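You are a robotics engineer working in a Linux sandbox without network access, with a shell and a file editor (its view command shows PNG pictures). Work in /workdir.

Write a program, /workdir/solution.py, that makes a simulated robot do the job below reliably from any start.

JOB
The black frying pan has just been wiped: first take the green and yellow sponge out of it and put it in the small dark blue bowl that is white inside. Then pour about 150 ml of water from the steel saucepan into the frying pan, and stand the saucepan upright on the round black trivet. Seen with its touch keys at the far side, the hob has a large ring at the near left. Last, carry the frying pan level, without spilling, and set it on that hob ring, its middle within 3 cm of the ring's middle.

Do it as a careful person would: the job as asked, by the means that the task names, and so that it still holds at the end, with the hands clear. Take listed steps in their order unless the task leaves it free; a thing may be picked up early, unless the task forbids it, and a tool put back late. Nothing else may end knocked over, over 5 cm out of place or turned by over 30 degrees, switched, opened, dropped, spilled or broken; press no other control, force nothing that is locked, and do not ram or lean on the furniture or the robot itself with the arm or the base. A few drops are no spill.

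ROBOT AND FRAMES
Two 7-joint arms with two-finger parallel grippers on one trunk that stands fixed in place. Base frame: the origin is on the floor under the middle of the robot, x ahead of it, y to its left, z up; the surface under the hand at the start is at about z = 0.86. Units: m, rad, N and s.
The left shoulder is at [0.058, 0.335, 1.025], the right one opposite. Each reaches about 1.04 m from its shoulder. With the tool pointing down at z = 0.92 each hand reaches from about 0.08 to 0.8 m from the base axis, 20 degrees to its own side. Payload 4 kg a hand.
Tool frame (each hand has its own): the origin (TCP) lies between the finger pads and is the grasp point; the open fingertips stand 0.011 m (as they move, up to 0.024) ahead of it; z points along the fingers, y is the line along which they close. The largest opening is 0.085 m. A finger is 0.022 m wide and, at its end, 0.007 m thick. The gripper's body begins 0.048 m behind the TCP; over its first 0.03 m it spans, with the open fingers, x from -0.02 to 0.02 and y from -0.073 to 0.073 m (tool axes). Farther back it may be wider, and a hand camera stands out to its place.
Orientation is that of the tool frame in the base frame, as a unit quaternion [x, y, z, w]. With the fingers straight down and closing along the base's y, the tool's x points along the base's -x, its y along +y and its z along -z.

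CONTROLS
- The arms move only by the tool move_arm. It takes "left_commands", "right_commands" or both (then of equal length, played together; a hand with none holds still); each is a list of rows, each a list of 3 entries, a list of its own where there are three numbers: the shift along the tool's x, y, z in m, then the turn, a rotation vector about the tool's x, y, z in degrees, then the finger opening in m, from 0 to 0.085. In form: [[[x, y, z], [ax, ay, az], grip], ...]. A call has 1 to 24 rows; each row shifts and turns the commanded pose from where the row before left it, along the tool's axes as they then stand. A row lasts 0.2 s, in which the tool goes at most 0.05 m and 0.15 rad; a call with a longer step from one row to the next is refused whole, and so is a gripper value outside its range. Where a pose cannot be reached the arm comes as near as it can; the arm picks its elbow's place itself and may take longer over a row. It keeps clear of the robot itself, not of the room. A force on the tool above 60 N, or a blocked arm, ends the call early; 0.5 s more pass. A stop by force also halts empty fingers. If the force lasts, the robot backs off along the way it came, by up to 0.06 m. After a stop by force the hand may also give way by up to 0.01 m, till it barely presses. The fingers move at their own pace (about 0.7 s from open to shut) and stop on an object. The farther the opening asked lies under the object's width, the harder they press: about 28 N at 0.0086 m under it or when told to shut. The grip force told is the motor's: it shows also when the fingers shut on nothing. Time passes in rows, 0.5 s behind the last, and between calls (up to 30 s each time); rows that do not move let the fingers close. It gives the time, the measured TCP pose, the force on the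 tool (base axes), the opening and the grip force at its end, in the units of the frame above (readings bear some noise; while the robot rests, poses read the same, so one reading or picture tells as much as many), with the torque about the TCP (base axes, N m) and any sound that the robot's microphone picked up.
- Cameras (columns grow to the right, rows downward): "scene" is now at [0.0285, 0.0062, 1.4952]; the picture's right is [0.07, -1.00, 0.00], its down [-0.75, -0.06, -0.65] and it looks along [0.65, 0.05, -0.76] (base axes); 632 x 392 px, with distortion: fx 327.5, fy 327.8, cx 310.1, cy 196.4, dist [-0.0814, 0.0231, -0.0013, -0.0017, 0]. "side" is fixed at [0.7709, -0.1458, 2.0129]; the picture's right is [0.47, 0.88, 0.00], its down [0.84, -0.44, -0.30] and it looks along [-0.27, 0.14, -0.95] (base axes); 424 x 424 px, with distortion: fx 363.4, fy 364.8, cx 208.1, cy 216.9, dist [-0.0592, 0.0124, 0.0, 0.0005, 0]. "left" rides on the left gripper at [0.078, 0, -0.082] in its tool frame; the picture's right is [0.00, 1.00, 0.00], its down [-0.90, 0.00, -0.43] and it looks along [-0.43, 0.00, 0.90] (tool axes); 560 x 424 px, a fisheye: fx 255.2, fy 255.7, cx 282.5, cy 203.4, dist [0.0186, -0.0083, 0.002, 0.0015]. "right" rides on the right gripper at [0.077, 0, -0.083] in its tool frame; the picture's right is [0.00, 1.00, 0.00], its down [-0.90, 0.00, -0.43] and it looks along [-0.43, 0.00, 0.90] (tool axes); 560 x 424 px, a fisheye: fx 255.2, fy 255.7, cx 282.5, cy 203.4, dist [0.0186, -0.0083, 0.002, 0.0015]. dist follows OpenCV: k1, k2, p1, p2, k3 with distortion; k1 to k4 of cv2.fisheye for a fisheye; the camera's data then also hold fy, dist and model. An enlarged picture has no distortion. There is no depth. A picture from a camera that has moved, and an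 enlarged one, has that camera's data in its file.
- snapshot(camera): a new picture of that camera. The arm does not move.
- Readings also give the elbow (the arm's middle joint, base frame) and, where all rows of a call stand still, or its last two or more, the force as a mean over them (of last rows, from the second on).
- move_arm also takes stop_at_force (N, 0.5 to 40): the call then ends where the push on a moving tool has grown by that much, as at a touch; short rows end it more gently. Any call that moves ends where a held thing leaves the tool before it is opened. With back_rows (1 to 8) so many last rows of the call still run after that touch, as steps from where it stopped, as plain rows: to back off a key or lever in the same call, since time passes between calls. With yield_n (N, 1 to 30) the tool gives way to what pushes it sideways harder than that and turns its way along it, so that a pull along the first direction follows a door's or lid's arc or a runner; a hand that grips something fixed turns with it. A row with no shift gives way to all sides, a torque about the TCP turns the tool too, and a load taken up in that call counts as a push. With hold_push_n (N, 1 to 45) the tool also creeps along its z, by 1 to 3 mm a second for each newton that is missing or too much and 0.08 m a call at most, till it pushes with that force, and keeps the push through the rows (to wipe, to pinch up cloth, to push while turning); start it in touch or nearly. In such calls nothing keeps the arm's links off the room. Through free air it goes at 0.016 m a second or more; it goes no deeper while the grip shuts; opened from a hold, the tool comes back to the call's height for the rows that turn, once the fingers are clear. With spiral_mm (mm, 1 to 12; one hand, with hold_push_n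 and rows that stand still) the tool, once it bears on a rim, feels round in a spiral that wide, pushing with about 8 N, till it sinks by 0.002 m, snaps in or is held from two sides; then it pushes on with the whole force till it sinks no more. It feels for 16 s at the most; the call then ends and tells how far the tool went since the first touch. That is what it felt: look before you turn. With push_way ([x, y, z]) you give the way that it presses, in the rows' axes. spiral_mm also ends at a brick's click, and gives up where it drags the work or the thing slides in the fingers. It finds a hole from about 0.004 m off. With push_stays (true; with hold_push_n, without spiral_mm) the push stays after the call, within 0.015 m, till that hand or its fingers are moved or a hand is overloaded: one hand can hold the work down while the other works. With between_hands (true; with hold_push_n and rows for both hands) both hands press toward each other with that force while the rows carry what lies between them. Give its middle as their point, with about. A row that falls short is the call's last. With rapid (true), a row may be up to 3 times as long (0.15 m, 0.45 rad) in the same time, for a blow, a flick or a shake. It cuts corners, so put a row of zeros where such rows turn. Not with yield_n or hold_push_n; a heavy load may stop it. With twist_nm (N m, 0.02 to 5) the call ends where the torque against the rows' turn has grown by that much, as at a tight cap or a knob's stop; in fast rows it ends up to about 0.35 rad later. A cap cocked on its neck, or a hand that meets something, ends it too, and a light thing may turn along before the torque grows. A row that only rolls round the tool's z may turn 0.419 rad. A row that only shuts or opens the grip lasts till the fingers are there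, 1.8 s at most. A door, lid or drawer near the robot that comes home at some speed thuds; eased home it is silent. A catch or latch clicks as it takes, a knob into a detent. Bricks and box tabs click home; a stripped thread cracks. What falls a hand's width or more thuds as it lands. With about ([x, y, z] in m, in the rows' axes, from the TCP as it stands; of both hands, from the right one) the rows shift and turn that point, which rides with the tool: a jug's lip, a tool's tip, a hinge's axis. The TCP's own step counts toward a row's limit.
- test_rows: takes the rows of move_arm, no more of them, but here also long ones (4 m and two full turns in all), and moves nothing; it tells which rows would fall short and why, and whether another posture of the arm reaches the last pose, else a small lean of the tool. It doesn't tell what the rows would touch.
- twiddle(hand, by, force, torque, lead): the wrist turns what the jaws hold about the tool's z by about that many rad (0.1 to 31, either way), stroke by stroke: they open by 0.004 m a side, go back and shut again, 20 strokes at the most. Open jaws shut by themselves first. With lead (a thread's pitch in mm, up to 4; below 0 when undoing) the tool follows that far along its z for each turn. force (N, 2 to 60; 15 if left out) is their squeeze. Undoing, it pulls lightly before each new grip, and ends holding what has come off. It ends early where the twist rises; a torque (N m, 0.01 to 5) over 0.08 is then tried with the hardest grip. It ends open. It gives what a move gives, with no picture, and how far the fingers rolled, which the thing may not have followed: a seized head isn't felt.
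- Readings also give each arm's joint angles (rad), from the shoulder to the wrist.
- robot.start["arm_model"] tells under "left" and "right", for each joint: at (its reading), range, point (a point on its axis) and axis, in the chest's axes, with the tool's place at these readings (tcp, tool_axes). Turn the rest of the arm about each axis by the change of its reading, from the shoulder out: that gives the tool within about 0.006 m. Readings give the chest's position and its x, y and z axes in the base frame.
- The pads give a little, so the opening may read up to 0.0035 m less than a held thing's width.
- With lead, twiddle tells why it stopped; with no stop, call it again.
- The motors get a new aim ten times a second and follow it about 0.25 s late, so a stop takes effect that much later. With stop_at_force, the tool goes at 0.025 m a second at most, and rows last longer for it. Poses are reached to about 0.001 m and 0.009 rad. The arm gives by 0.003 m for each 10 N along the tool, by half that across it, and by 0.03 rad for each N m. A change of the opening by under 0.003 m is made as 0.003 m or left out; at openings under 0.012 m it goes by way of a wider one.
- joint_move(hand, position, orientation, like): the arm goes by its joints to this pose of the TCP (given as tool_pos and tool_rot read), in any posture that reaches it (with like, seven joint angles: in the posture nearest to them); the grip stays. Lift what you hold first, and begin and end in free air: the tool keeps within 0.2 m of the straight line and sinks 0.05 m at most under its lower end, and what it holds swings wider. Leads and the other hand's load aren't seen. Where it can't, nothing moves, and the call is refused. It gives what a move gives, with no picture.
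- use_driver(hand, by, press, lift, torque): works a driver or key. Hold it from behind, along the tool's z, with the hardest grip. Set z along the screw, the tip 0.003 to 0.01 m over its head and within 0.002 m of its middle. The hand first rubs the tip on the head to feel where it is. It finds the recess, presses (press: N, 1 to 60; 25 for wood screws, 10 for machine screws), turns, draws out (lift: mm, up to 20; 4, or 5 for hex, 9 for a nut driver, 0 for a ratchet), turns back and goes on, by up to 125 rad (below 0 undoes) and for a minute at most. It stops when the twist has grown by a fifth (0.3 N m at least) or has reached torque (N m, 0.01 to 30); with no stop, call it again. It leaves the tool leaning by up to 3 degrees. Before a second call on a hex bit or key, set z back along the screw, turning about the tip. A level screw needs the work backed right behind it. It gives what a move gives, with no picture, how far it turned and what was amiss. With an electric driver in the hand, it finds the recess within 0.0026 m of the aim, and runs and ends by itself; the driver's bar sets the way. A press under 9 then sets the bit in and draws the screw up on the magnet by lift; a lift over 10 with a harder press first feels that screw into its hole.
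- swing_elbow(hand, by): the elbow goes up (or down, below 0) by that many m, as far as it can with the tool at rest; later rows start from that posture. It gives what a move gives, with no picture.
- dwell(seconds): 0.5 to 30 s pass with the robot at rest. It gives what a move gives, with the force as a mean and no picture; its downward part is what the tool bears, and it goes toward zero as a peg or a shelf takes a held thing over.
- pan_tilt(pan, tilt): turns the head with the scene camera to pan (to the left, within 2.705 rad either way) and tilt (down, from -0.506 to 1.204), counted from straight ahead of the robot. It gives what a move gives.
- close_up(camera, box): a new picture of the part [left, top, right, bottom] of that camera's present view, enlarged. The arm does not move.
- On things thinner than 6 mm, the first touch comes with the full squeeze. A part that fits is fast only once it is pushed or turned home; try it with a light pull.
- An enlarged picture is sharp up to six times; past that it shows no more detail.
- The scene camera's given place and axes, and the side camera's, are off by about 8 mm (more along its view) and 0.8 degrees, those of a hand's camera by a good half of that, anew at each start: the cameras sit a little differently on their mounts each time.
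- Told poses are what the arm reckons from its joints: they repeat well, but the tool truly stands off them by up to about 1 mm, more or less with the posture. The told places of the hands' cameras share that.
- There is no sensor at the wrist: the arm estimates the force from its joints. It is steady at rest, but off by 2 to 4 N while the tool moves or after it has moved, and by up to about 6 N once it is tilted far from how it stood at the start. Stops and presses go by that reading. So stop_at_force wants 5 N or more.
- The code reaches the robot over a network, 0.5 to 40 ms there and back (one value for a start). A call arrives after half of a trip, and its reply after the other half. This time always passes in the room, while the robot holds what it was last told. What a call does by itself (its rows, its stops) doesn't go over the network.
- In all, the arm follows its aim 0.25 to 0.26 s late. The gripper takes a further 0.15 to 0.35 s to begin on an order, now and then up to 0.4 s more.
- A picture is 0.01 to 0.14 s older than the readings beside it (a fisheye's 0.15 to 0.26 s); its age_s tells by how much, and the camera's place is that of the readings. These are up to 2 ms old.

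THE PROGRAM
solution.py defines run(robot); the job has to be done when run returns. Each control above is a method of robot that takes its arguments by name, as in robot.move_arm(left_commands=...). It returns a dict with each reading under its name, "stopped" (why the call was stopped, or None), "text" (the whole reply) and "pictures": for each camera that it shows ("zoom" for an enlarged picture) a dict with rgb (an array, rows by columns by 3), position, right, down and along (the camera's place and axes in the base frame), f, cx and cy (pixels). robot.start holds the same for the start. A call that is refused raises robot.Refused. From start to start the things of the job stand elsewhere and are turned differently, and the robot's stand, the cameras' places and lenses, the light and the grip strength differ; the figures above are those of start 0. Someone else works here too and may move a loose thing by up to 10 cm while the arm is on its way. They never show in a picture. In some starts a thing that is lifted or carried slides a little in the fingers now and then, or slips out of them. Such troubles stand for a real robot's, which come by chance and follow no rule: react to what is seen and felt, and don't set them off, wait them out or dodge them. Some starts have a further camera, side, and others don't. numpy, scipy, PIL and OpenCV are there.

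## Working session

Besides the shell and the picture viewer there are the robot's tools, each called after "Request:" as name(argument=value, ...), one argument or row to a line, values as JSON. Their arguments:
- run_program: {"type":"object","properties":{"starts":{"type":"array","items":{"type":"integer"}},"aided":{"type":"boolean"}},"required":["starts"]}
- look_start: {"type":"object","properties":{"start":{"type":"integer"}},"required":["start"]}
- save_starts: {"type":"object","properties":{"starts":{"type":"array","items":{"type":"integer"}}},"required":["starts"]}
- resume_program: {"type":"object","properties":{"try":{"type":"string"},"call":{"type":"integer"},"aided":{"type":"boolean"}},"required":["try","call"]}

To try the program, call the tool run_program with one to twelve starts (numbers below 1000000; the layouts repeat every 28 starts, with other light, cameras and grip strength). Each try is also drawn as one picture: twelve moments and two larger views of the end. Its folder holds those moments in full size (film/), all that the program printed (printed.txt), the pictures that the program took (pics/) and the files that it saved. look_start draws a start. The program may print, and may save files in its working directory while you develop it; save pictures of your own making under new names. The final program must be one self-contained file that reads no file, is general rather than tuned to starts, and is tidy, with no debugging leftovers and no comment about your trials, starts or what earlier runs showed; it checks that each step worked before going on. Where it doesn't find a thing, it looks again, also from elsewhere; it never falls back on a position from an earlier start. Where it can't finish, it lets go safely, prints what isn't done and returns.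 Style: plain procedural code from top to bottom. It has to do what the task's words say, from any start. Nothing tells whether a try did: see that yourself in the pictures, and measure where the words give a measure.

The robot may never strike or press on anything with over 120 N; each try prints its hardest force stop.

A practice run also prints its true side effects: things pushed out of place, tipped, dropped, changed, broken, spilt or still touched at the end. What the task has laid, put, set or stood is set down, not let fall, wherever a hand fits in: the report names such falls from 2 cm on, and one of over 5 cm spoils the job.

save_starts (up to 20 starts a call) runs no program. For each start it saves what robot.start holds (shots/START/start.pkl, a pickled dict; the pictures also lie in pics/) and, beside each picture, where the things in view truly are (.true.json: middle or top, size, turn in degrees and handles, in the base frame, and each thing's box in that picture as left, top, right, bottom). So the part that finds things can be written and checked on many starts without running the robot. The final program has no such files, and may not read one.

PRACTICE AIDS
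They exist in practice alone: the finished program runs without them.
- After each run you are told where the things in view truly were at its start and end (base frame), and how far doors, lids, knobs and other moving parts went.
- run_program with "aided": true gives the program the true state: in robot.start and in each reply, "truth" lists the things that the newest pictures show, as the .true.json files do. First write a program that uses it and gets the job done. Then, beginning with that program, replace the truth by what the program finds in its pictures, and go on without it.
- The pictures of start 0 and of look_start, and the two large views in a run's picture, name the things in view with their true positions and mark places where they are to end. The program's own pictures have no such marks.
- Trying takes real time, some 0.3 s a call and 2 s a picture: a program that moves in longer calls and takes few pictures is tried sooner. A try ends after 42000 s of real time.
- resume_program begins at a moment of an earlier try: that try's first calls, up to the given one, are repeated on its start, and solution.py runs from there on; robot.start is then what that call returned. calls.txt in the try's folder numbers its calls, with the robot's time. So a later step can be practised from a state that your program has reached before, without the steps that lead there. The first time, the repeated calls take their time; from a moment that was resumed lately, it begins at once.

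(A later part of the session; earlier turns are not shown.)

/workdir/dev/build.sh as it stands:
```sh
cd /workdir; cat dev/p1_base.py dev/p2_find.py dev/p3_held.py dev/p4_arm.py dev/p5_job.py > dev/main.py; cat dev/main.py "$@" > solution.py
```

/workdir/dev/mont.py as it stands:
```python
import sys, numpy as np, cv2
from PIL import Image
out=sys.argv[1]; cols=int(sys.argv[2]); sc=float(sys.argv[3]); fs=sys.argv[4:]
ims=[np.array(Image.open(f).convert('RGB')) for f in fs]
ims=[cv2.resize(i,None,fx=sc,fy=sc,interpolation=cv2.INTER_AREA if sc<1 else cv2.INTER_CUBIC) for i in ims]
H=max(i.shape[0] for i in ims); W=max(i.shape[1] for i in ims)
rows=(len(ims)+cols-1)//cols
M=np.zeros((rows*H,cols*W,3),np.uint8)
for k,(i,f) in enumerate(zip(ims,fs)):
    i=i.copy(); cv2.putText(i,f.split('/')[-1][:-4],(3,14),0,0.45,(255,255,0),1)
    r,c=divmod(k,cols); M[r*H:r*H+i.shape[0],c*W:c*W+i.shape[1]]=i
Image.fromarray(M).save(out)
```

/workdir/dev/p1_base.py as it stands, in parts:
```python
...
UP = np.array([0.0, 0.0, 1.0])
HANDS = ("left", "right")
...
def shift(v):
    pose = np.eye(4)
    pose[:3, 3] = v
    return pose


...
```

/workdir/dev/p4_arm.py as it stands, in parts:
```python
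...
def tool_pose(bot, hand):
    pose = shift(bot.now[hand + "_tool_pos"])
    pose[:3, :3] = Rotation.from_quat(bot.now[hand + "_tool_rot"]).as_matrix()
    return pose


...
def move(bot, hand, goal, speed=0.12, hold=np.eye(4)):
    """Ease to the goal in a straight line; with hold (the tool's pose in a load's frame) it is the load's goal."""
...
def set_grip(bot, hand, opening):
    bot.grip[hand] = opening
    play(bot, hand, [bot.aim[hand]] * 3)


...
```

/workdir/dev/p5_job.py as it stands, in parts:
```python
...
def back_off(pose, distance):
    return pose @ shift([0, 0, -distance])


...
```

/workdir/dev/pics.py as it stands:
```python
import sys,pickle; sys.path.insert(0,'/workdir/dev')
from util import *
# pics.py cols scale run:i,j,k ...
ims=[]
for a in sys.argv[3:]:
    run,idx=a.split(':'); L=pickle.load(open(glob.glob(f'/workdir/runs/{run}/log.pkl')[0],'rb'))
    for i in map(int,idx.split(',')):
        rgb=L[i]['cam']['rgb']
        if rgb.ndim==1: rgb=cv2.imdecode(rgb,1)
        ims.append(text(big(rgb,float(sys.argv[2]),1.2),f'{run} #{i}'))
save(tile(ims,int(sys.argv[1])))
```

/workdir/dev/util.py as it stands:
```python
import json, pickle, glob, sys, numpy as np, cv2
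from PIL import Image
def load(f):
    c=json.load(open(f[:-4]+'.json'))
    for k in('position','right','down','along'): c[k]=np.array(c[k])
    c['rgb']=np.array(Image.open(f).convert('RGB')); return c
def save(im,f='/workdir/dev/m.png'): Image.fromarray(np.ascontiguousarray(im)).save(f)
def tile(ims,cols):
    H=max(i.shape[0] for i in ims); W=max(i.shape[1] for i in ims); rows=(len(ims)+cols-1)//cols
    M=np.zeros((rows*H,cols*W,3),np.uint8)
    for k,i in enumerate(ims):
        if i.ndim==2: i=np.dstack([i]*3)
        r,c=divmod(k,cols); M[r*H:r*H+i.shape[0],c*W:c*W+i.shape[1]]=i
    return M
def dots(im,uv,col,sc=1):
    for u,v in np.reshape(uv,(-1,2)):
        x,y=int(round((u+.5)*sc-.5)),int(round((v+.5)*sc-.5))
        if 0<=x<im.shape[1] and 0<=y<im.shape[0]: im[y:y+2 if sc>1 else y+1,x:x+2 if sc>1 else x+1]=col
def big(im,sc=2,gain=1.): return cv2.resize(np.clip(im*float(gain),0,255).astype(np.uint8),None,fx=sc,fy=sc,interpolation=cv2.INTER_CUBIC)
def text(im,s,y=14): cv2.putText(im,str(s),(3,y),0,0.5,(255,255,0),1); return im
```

```bash
cd /workdir; python3 - <<'E'
import sys; sys.path.insert(0,'dev')
from util import *
ims=[]
for r in ('007','008','010','011','012'):
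    F=np.array(Image.open(f'runs/{r}_start0/film.png').convert('RGB'))
    ims.append(text(big(F[700:940,40:420],2,1.3),r))
    ims.append(text(big(F[600:1000,690:1230],1.2,1.2),r))
save(tile(ims[0:2]+ims[6:10],2))
E
grep -E '^th' runs/007_start0/printed.txt | cut -c1-60 | tail -12; tail -25 runs/007_start0/printed.txt | cut -c1-200
```

```text
th 59 [36. 29. 31.] [-0.93, 0.29, -5.31] [0.44, 0.01, -0.01]
th 61 [33. 38. 37.] [-0.9, 0.29, -5.37] [0.46, 0.01, -0.01] 
th 63 [47. 42. 42.] [-0.9, 0.22, -5.42] [0.48, 0.02, -0.01] 
th 65 [29. 27. 22.] [-0.71, 0.31, -5.23] [0.46, 0.04, -0.01]
th 67 [27. 27. 21.] [-0.72, 0.34, -5.22] [0.45, 0.07, -0.01]
th 69 [31. 30. 31.] [-0.73, 0.4, -5.31] [0.43, 0.05, -0.02] 
th 71 [30. 31. 31.] [-0.71, 0.35, -5.31] [0.43, 0.05, -0.02]
th 73 [34. 36. 35.] [-0.64, 0.29, -5.35] [0.43, 0.04, -0.02]
th 75 [56. 53. 56.] [-0.96, 0.3, -5.56] [0.41, 0.01, -0.03] 
th 77 [68. 71. 71.] [-0.8, 0.54, -5.71] [0.43, 0.05, -0.01] 
th 79 [74. 75. 76.] [-0.8, 0.51, -5.76] [0.44, 0.05, -0.02] 
th 81 [69. 67. 68.] [-0.81, 0.48, -5.68] [0.43, 0.05, -0.01]
right 240.2 None [ 0.5862 -0.0632  1.1313] err [-0.0661 -0.1437  0.0094] [  0.15   0.46 -40.44] [-1.4, 0.4, -9.4] 0.0036 [1.264, 0.503, 0.398, 1.756, 1.41, 1.075, -0.609]
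th 77 [68. 71. 71.] [-0.8, 0.54, -5.71] [0.43, 0.05, -0.01] [-1.29, 0.35, -9.32] None
    saucepan {'centre': [0.585, -0.114, 1.115], 'yaw': -95.0, 'tilt': 79, 'foot_top_z': [0.917, 1.313], 'handles': [[0.546, -0.164, 1.211]]}
right 245.9 None [ 0.5817 -0.0615  1.13  ] err [-0.0653 -0.14    0.0092] [  0.29   0.56 -40.7 ] [-0.7, 1.3, -8.6] 0.0036 [1.283, 0.52, 0.405, 1.773, 1.438, 1.101, -0.66]
th 79 [74. 75. 76.] [-0.8, 0.51, -5.76] [0.44, 0.05, -0.02] [-0.56, 1.6, -8.66] None
    saucepan {'centre': [0.581, -0.112, 1.114], 'yaw': -98.0, 'tilt': 81, 'foot_top_z': [0.916, 1.312], 'handles': [[0.538, -0.162, 1.209]]}
right 251.7 None [ 0.5766 -0.0592  1.1292] err [-0.065  -0.1358  0.0097] [  0.08   0.53 -40.64] [-1.3, 1.1, -9.7] 0.0036 [1.304, 0.538, 0.41, 1.792, 1.466, 1.127, -0.705]
th 81 [69. 67. 68.] [-0.81, 0.48, -5.68] [0.43, 0.05, -0.01] [-1.34, 1.12, -9.66] None
    saucepan {'centre': [0.576, -0.111, 1.114], 'yaw': -101.0, 'tilt': 83, 'foot_top_z': [0.917, 1.311], 'handles': [[0.531, -0.159, 1.208]]}
right 261.6 None [ 0.694  -0.1011  1.0195] err [-0.0627 -0.2196  0.0115] [  0.4   -0.85 -40.68] [0.3, -1.2, -7.0] 0.004 [0.344, 1.108, -0.089, 0.084, 0.093, 1.932, 0.859]
   mean right [0.14, -1.16, -6.95] [0.19, -0.34, -0.17] [0.694, -0.1009, 1.0198] [0.823, 0.569, 0.008, 0.005] 0.004
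   mean left [0.81, -0.92, -5.93] [0.47, 0.3, -0.09] [0.5666, 0.1842, 0.913] [-0.126, 0.953, -0.272, 0.036] 0.0023
93.83999999999999
    frying pan {'centre': [0.615, 0.151, 0.917], 'yaw': 78.0, 'tilt': 1, 'foot_top_z': [0.877, 0.958], 'handles': [[0.644, 0.283, 0.933]]}
right 272.0 None [ 0.1787 -0.1642  1.0153] err [-0.2294  0.0998  0.0093] [ 3.000e-02  1.600e-01 -3.926e+01] [3.8, 1.3, -5.2] 0.004 [0.543, -0.222, -0.304, 2.14, -0.073, 1.215, -0.278]
right 275.5 None [ 0.1781 -0.1654  0.9522] err [-0.23    0.0986  0.0092] [ -0.3    0.22 -40.2 ] [1.2, -0.2, -5.3] 0.004 [0.543, -0.126, -0.346, 2.3, -0.054, 0.967, -0.332]
right 277.6 None [ 0.1779 -0.1655  0.951 ] err [-0.2302  0.0985  0.008 ] [ -0.12  -0.23 -40.68] [1.2, -0.7, 0.3] 0.04 [0.543, -0.129, -0.351, 2.306, -0.051, 0.958, -0.351]
right 280.6 None [ 0.1773 -0.1656  1.1043] err [-0.2308  0.0984  0.0083] [  0.2   -0.29 -40.68] [0.4, 0.4, 0.5] 0.04 [0.564, -0.279, -0.257, 1.888, -0.068, 1.52, -0.297]
    saucepan {'centre': [0.157, -0.196, 0.787], 'yaw': -53.0, 'tilt': 6, 'foot_top_z': [0.72, 0.854], 'handles': [[0.224, -0.286, 0.812]]}
left 286.0 None [0.3687 0.479  0.9177] err [-0.0001 -0.0001 -0.0013] [0.01 0.16 0.14] [0.6, -2.5, -5.3] 0.0023 [-1.644, 1.117, -1.573, 1.876, 0.606, 1.218, 2.805]
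    frying pan {'centre': [0.417, 0.445, 0.922], 'yaw': 78.0, 'tilt': 1, 'foot_top_z': [0.881, 0.963], 'handles': [[0.447, 0.578, 0.938]]}
left 288.1 None [0.3682 0.4786 0.8978] err [-0.0006 -0.0005  0.0008] [-0.15 -0.34  0.15] [0.2, -1.5, 1.2] 0.0023 [-1.642, 1.147, -1.543, 1.904, 0.642, 1.176, 2.806]
left 291.1 None [0.3683 0.4786 0.898 ] err [-0.0005 -0.0005  0.001 ] [-0.07 -0.11  0.09] [0.1, -1.7, 1.1] 0.0348 [-1.641, 1.145, -1.541, 1.902, 0.642, 1.18, 2.805]
left 294.0 None [0.352  0.5401 1.0003] err [-0.0003 -0.0005 -0.0005] [-0.05 -0.21  0.12] [1.9, 0.5, -2.4] 0.0348 [-1.698, 1.14, -1.773, 1.627, 0.586, 1.562, 2.827]
    frying pan {'centre': [0.417, 0.444, 0.903], 'yaw': 78.0, 'tilt': 0, 'foot_top_z': [0.866, 0.939], 'handles': [[0.446, 0.577, 0.92]]}
```

View /workdir/dev/m.png

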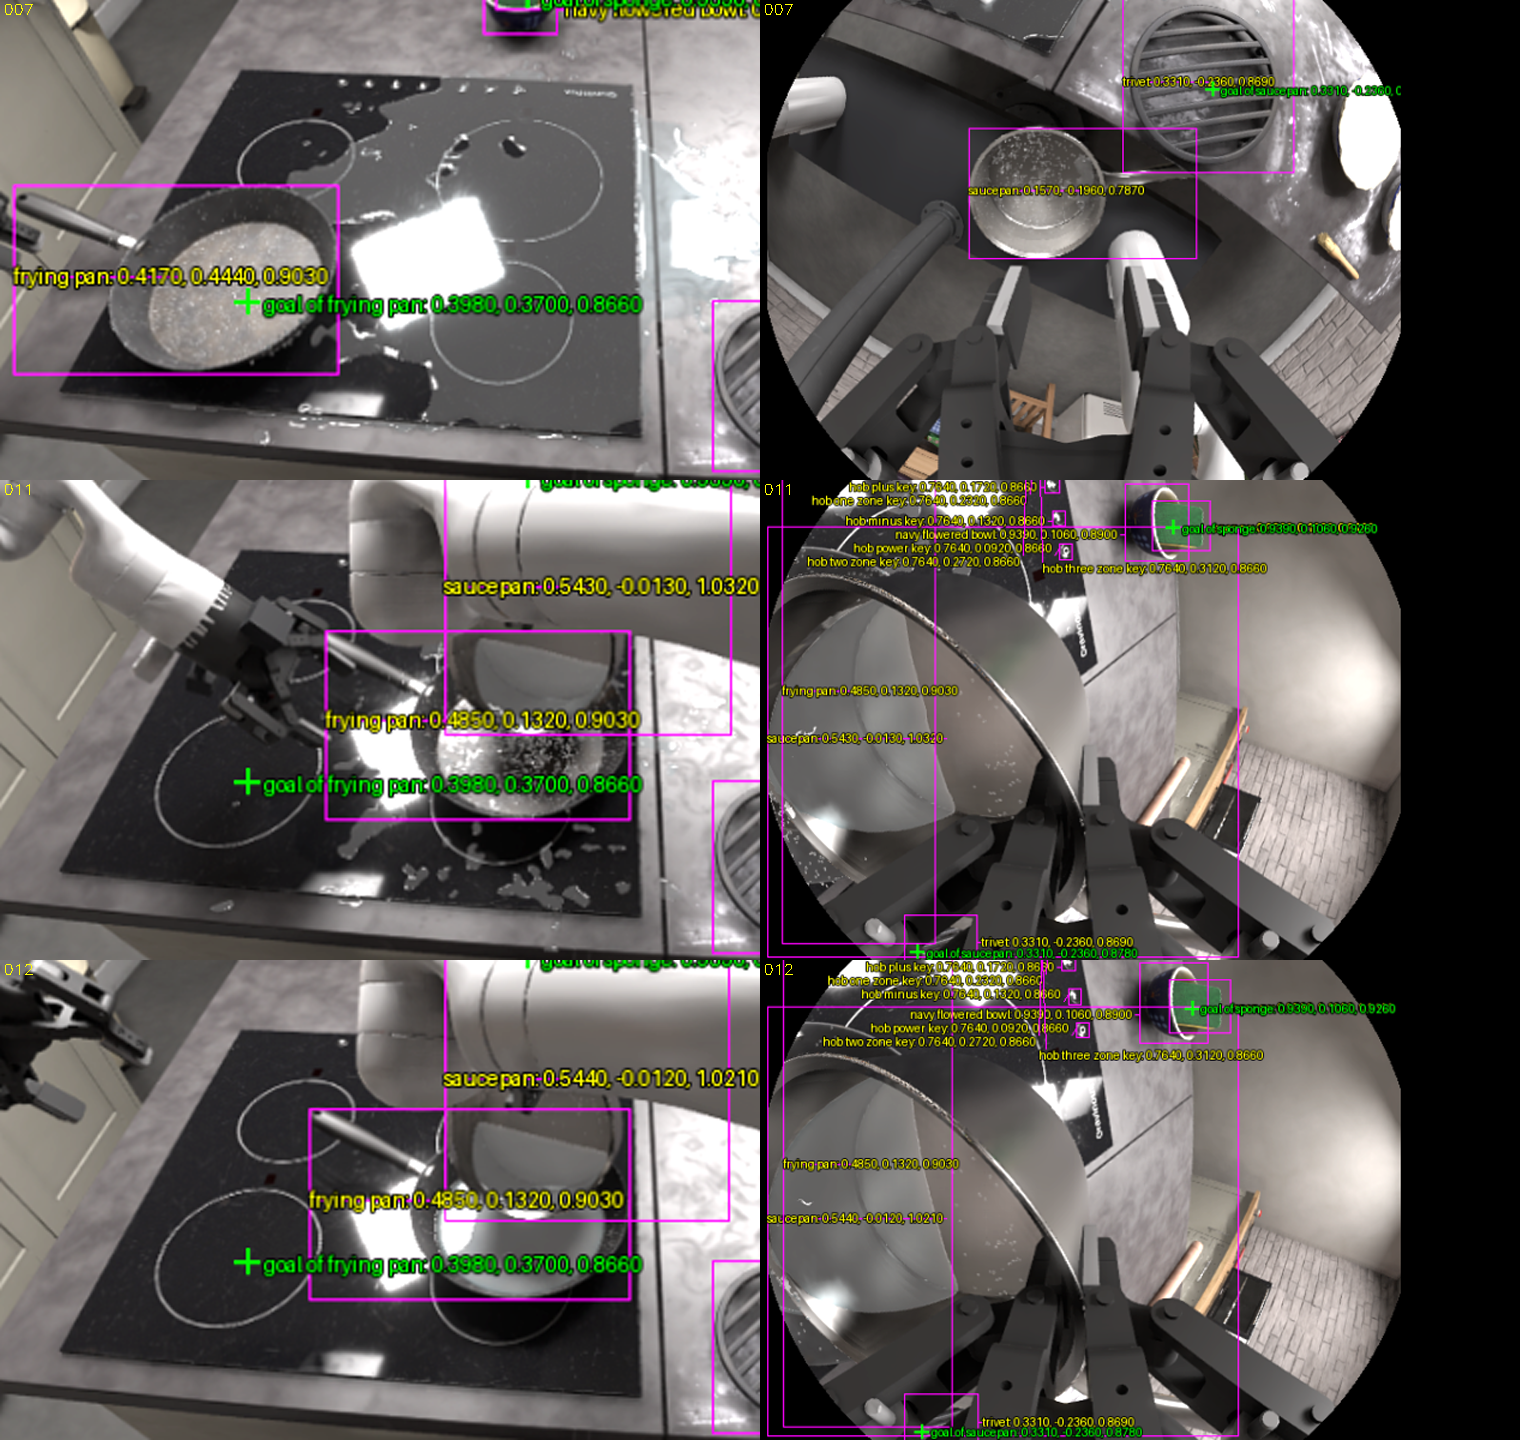

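View /workdir/runs/007_start0/film.png

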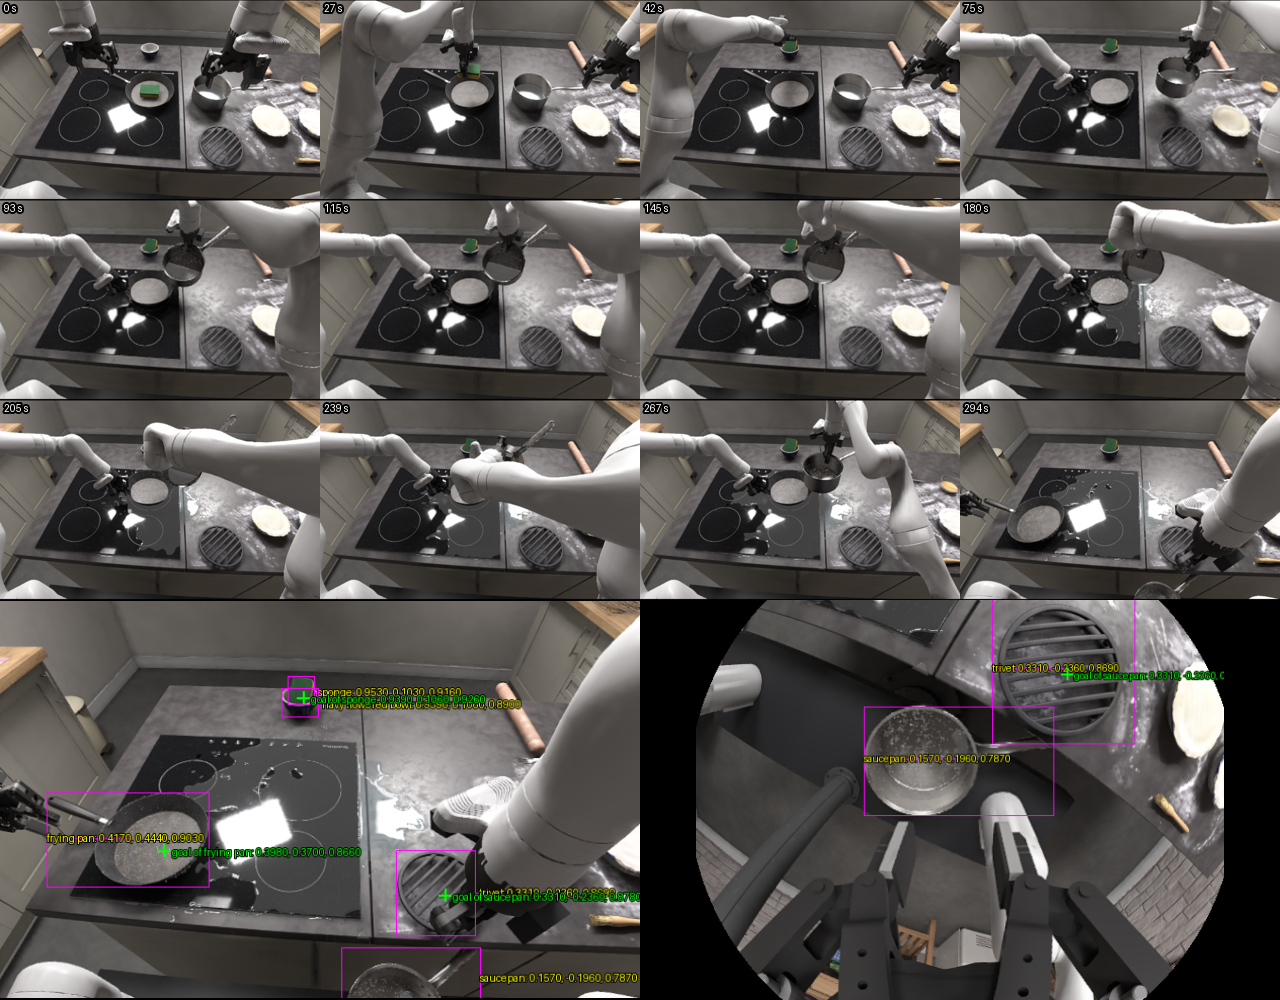

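```bash
cd /workdir; python3 - <<'E'
import pickle
for r in ('015_start29','016_start29','016_start32'):
    L=pickle.load(open(f'runs/{r}/log.pkl','rb')); h=L[3]['camera']
    for i in (3,4,5):
        n=L[i]['now']; print(r,i,n['time_s'],n[h+'_tool_pos'],n[h+'_width'],n[h+'_grasp_force'],[(t['name'][:6],t.get('centre'),t.get('yaw'),t.get('tilt'),t.get('foot_top_z')) for t in L[i]['truth'] if t['name'] in('sponge','navy flowered bowl')])
print([t for t in L[0]['truth'] if t['name'] in('sponge','navy flowered bowl')])
E
sed -n 1,30p runs/016_start29/calls.txt | tr '\n' ';'; python3 dev/pics.py 3 1.1 015_start29:3,4,5 016_start29:3,4,5 016_start32:3,4,5
```

```text
015_start29 3 39.5 [0.8152, 0.0333, 1.0404] 0.0492 6.2 [('sponge', [0.804, 0.037, 1.024], None, None, None), ('navy f', [0.952, -0.038, 0.89], -144.0, 0, [0.86, 0.921])]
015_start29 4 43.4 [0.9579, -0.0293, 1.0062] 0.0492 5.5 [('sponge', [0.956, -0.029, 0.986], None, None, None), ('navy f', [0.952, -0.038, 0.89], -144.0, 0, [0.86, 0.921])]
015_start29 5 53.3 [0.9166, -0.013, 1.0605] 0.0724 0.0 [('sponge', [0.966, -0.038, 0.914], None, None, None), ('navy f', [0.958, -0.035, 0.89], -133.0, 0, [0.86, 0.921])]
016_start29 3 39.2 [0.8141, 0.0311, 1.0403] 0.0492 5.7 [('sponge', [0.801, 0.035, 1.024], None, None, None), ('navy f', [0.952, -0.038, 0.89], -144.0, 0, [0.86, 0.921])]
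016_start29 4 42.9 [0.9571, -0.0307, 1.0061] 0.0492 5.3 [('sponge', [0.954, -0.031, 0.984], None, None, None), ('navy f', [0.952, -0.038, 0.89], -144.0, 0, [0.86, 0.921])]
016_start29 5 52.7 [0.9165, -0.0148, 1.0609] 0.0724 0.0 [('sponge', [0.966, -0.04, 0.913], None, None, None), ('navy f', [0.957, -0.037, 0.89], -135.0, 0, [0.86, 0.921])]
016_start32 3 41.5 [0.6577, -0.3743, 1.0393] 0.0496 5.9 [('sponge', [0.651, -0.373, 1.019], None, None, None), ('navy f', [0.797, -0.381, 0.89], -135.0, 0, [0.86, 0.921])]
016_start32 4 45.0 [0.7993, -0.3797, 1.0032] 0.0496 5.7 [('sponge', [0.797, -0.379, 0.982], None, None, None), ('navy f', [0.797, -0.381, 0.89], -135.0, 0, [0.86, 0.921])]
016_start32 5 54.5 [0.7668, -0.3781, 1.0599] 0.0728 0.1 [('sponge', [0.811, -0.381, 0.915], None, None, None), ('navy f', [0.797, -0.381, 0.89], -135.0, 0, [0.86, 0.921])]
[{'name': 'sponge', 'centre': [0.546, -0.025, 0.886], 'corners': [[0.516, 0.019, 0.873], [0.516, -0.07, 0.873], [0.576, -0.07, 0.873], [0.576, 0.02, 0.899]], 'top_z': 0.902}, {'name': 'navy flowered bowl', 'centre': [0.797, -0.381, 0.89], 'size': [0.112, 0.109, 0.061], 'yaw': -135.0, 'tilt': 0, 'foot_top_z': [0.86, 0.921]}]
1 8.2 s joint_move;2 16.2 s joint_move;3 17.3 s pan_tilt;4 17.4 s snapshot;5 24.6 s joint_move;6 24.6 s snapshot;7 26.8 s move_arm;8 26.8 s snapshot;9 29.6 s move_arm;10 32.1 s move_arm;11 33.9 s move_arm;12 35.8 s move_arm;13 39.2 s move_arm;14 39.2 s snapshot;15 42.9 s move_arm;16 43.0 s snapshot;17 47.1 s move_arm;18 48.6 s move_arm;19 50.8 s move_arm;20 52.7 s move_arm;21 52.7 s snapshot;22 53.0 s snapshot;23 57.5 s joint_move;24 58.6 s pan_tilt;25 58.6 s snapshot;26 66.1 s joint_move;27 66.2 s snapshot;28 70.5 s joint_move;29 70.6 s snapshot;30 72.7 s move_arm;
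```

View /workdir/dev/m.png

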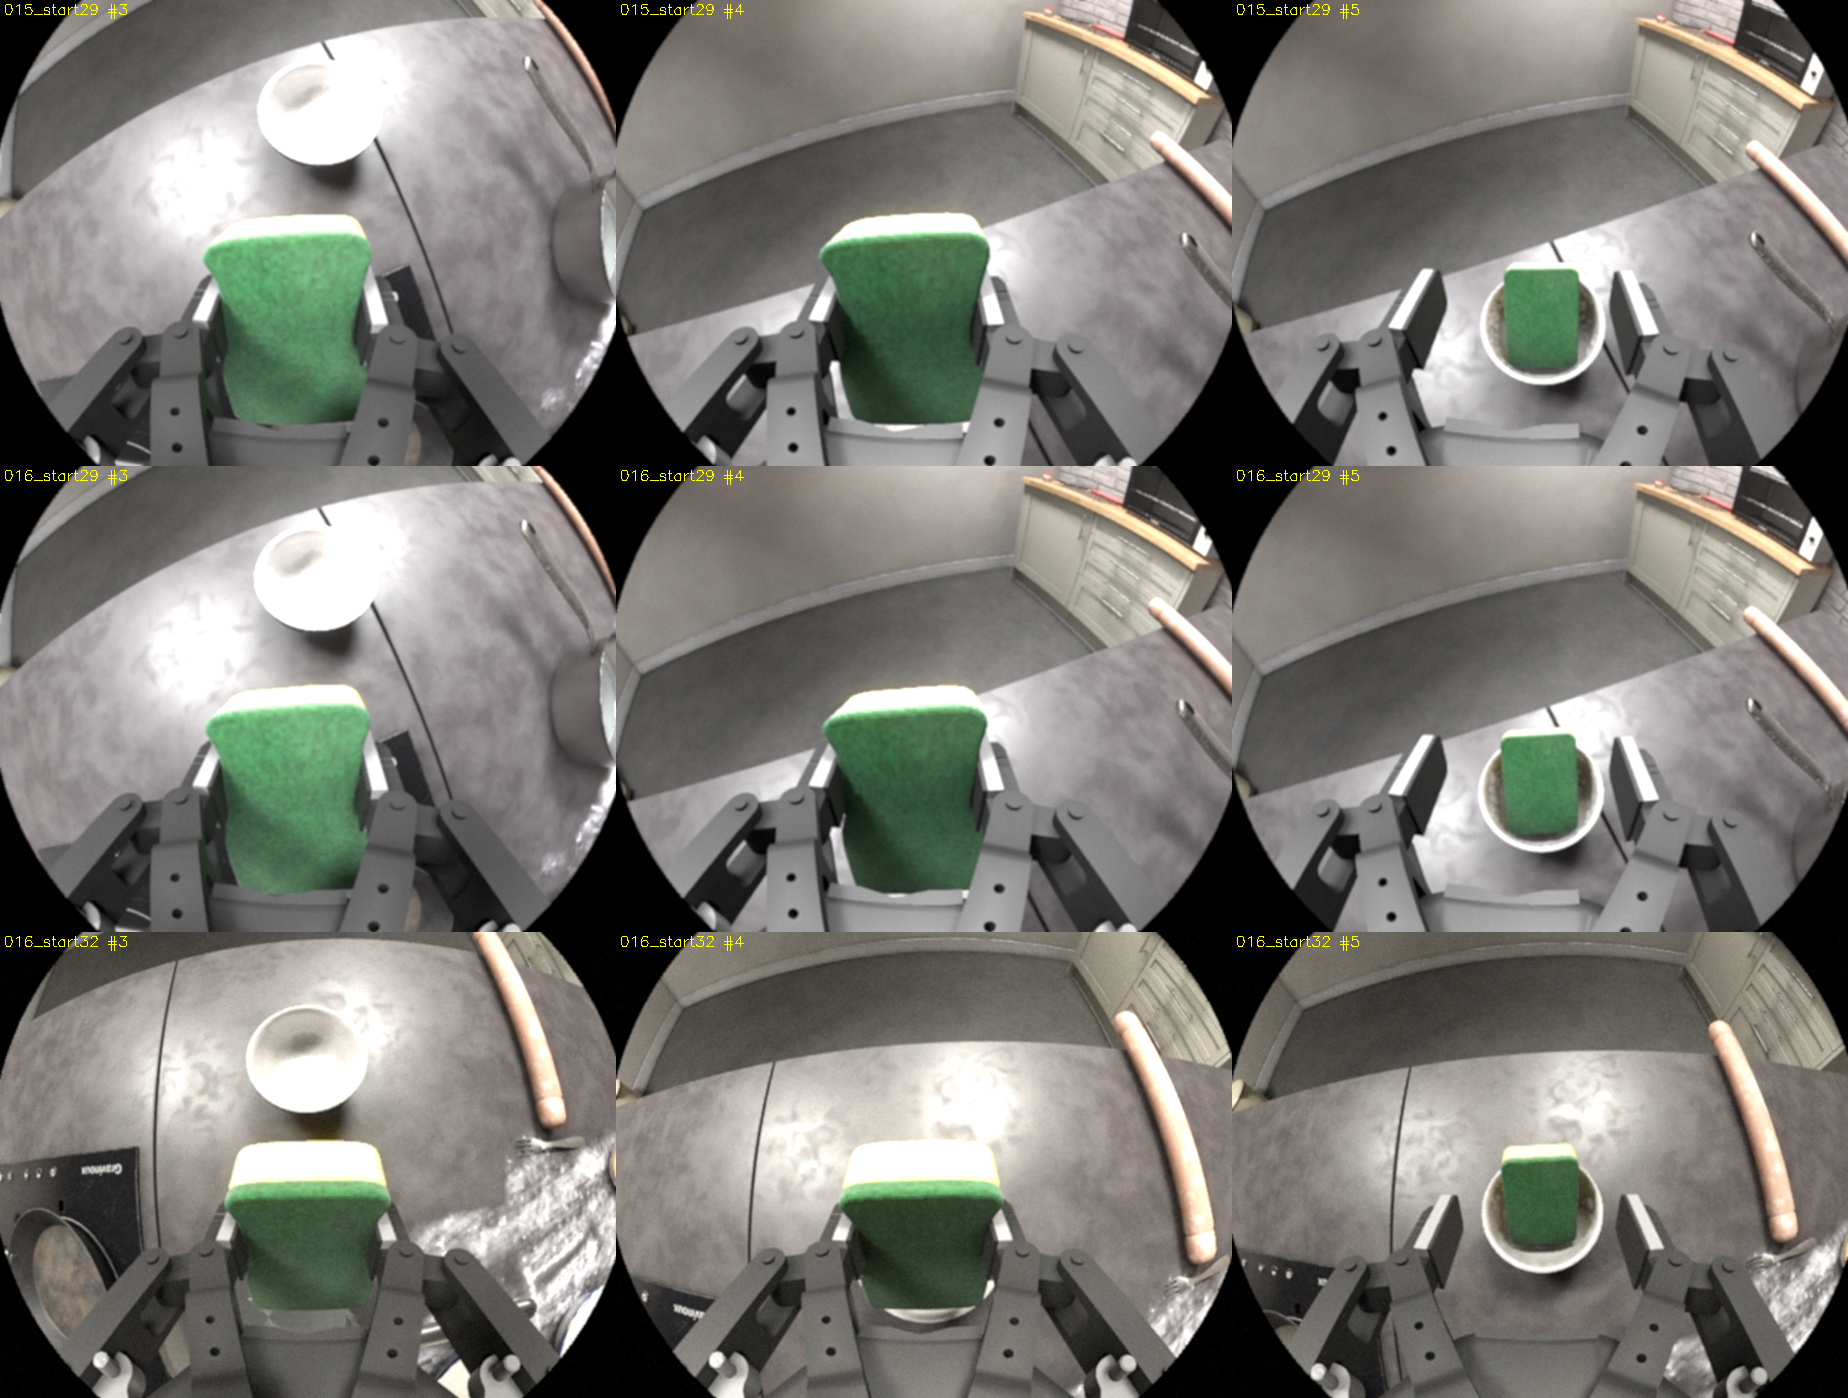

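```bash
cd /workdir; cat > dev/e9.py <<'E'

def run(robot):
    bot = SimpleNamespace(robot=robot, now=robot.start, grip=dict.fromkeys(HANDS, 0.085))
    bot.aim = {hand: tool_pose(bot, hand) for hand in HANDS}
    def show(tag):
        r = robot.snapshot(camera="left")
        print(tag, bot.now["time_s"], bot.now["left_tool_pos"], bot.now["left_width"], bot.now["left_grasp_force"], bot.now["left_wrist_force"], bot.now.get("sound"), [(t['name'][:6], t.get('centre'), t.get('corners'), t.get("tilt")) for t in r['truth'] if t['name'] in ('sponge', 'navy flowered bowl')])
    show("down")
    set_grip(bot, "left", 0.072); show("open")
    for i in range(3):
        move(bot, "left", back_off(bot.aim["left"], 0.02), 0.06); show("back")
    for i in range(3):
        move(bot, "left", shift(0.03 * UP) @ bot.aim["left"], 0.12); show("up")
E
sh dev/build.sh dev/e9.py
```

```text
(no output)
```

Request:
resume_program(
  try="016_start29",
  call=17,
  aided=true,
)

```text
start 29: the program ran to its end; ended at 59 s after 15 calls; force stops 0; side effects: sponge was let fall 4 cm into its place; picture: runs/017_start29/film.png
truly, at the start (base frame, m): sponge middle [0.596, 0.075, 0.886]; navy flowered bowl middle [0.952, -0.038, 0.89], turned -144.0 degrees; saucepan middle [0.77, -0.329, 0.909], turned 18.0 degrees; frying pan middle [0.621, 0.145, 0.903], turned 70.0 degrees; trivet top [0.326, -0.199, 0.878], turned 13.0 degrees; hob back right ring top [0.398, 0.37, 0.866], turned 90.0 degrees; trivet middle [0.326, -0.199, 0.869], turned 13.0 degrees; meat pie middle [0.448, -0.472, 0.881], turned 90.0 degrees; hob plus key middle [0.764, 0.172, 0.866], slid to -0.0 (shut 0.0, open 0.002); hob minus key middle [0.764, 0.132, 0.866], slid to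 -0.0 (shut 0.0, open 0.002); hob one zone key middle [0.764, 0.232, 0.866], slid to -0.0 (shut 0.0, open 0.002)
truly, at the end (base frame, m): sponge middle [0.966, -0.041, 0.913]; navy flowered bowl middle [0.957, -0.037, 0.89], turned -135.0 degrees; saucepan middle [0.77, -0.329, 0.909], turned 18.0 degrees; frying pan middle [0.621, 0.145, 0.903], turned 70.0 degrees; trivet top [0.326, -0.199, 0.878], turned 13.0 degrees; hob back right ring top [0.398, 0.37, 0.866], turned 90.0 degrees; hob power key middle [0.764, 0.092, 0.866], slid to -0.0 (shut 0.0, open 0.002); hob minus key middle [0.764, 0.132, 0.866], slid to -0.0 (shut 0.0, open 0.002); hob plus key middle [0.764, 0.172, 0.866], slid to -0.0 (shut 0.0, open 0.002); meat pie middle [0.447, -0.692, 0.881], turned 90.0 degrees; pastry brush middle [0.28, -0.617, 0.869], turned 90.0 degrees; hob one zone key middle [0.764, 0.232, 0.866], slid to -0.0 (shut 0.0, open 0.002); flour bag middle [0.527, -0.921, 0.946], turned 134.0 degrees; hob two zone key middle [0.764, 0.272, 0.866], slid to -0.0 (shut 0.0, open 0.002); meat pie middle [0.448, -0.472, 0.881], turned 90.0 degrees; hob three zone key middle [0.764, 0.312, 0.866], slid to -0.0 (shut 0.0, open 0.002)
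truly, parts that move: hob plus key slides from 0 (shut) to 2 (open) mm: -0 at the start, -0 to -0 on the way, -0 at the end; hob minus key slides from 0 (shut) to 2 (open) mm: -0 at the start, -0 to -0 on the way, -0 at the end; hob one zone key slides from 0 (shut) to 2 (open) mm: -0 at the start, -0 to -0 on the way, -0 at the end; hob two zone key slides from 0 (shut) to 2 (open) mm: -0 at the start, -0 to -0 on the way, -0 at the end; hob four zone key slides from 0 (shut) to 2 (open) mm: -0 at the start, -0 to -0 on the way, -0 at the end; hob power key slides from 0 (shut) to 2 (open) mm: -0 at the start, -0 to -0 on the way, -0 at the end; hob three zone key slides from 0 (shut) to 2 (open) mm: -0 at the start, -0 to -0 on the way, -0 at the end
down 47.1 [0.9673, -0.035, 0.9368] 0.0492 5.9 [3.0, -3.4, -0.2] None [('sponge', [0.964, -0.035, 0.916], [[0.918, -0.053, 0.891], [0.99, -0.073, 0.944], [1.008, -0.021, 0.94], [0.937, 0.004, 0.889]], None), ('navy f', [0.952, -0.038, 0.89], None, 0)]
open 48.7 [0.967, -0.0352, 0.9359] 0.072 0.0 [2.7, -3.4, -1.5] None [('sponge', [0.968, -0.039, 0.915], [[0.92, -0.059, 0.894], [1.001, -0.078, 0.937], [1.015, -0.02, 0.936], [0.935, -0.001, 0.892]], None), ('navy f', [0.956, -0.037, 0.89], None, 0)]
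back 50.5 [0.9508, -0.0279, 0.9441] 0.0724 0.0 [3.6, -4.0, -1.7] None [('sponge', [0.962, -0.038, 0.916], [[0.912, -0.05, 0.896], [0.988, -0.081, 0.94], [1.013, -0.026, 0.936], [0.936, 0.004, 0.893]], None), ('navy f', [0.957, -0.037, 0.89], None, 0)]
back 52.3 [0.9337, -0.0209, 0.9528] 0.072 0.0 [3.5, -3.7, -1.7] None [('sponge', [0.952, -0.033, 0.928], [[0.913, -0.051, 0.904], [0.966, -0.072, 0.966], [0.991, -0.018, 0.964], [0.941, 0.006, 0.902]], None), ('navy f', [0.957, -0.037, 0.89], None, 0)]
back 54.0 [0.9169, -0.0141, 0.961] 0.072 0.1 [2.7, -3.2, -1.6] None [('sponge', [0.938, -0.027, 0.94], [[0.91, -0.051, 0.908], [0.937, -0.063, 0.907], [0.966, -0.004, 0.971], [0.939, 0.009, 0.972]], None), ('navy f', [0.957, -0.037, 0.89], None, 0)]
up 55.8 [0.9167, -0.0143, 0.9911] 0.072 0.0 [2.4, -2.5, -2.1] None [('sponge', [0.932, -0.023, 0.967], [[0.901, -0.05, 0.94], [0.947, -0.058, 0.999], [0.963, 0.002, 1.005], [0.917, 0.011, 0.937]], None), ('navy f', [0.957, -0.037, 0.89], None, 0)]
up 57.6 [0.9159, -0.0142, 1.0205] 0.0724 0.1 [3.0, -3.4, -2.1] None [('sponge', [0.966, -0.041, 0.913], [[0.916, -0.052, 0.893], [0.993, -0.084, 0.934], [1.016, -0.029, 0.934], [0.938, 0.003, 0.893]], None), ('navy f', [0.957, -0.037, 0.89], None, 0)]
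up 59.4 [0.916, -0.0142, 1.0507] 0.0724 0.1 [2.7, -3.6, -2.0] None [('sponge', [0.966, -0.041, 0.913], [[0.916, -0.052, 0.893], [0.993, -0.084, 0.934], [1.016, -0.029, 0.934], [0.938, 0.003, 0.893]], None), ('navy f', [0.957, -0.037, 0.89], None, 0)]
```

```bash
cd /workdir; ls runs/017_start29/pics/*.png; python3 dev/mont.py dev/m.png 4 0.85 $(ls runs/017_start29/pics/*left.png | tail -8)
```

```text
runs/017_start29/pics/025_left.png
runs/017_start29/pics/027_left.png
runs/017_start29/pics/029_left.png
runs/017_start29/pics/032_left.png
runs/017_start29/pics/034_left.png
runs/017_start29/pics/036_left.png
runs/017_start29/pics/039_left.png
runs/017_start29/pics/041_left.png
```

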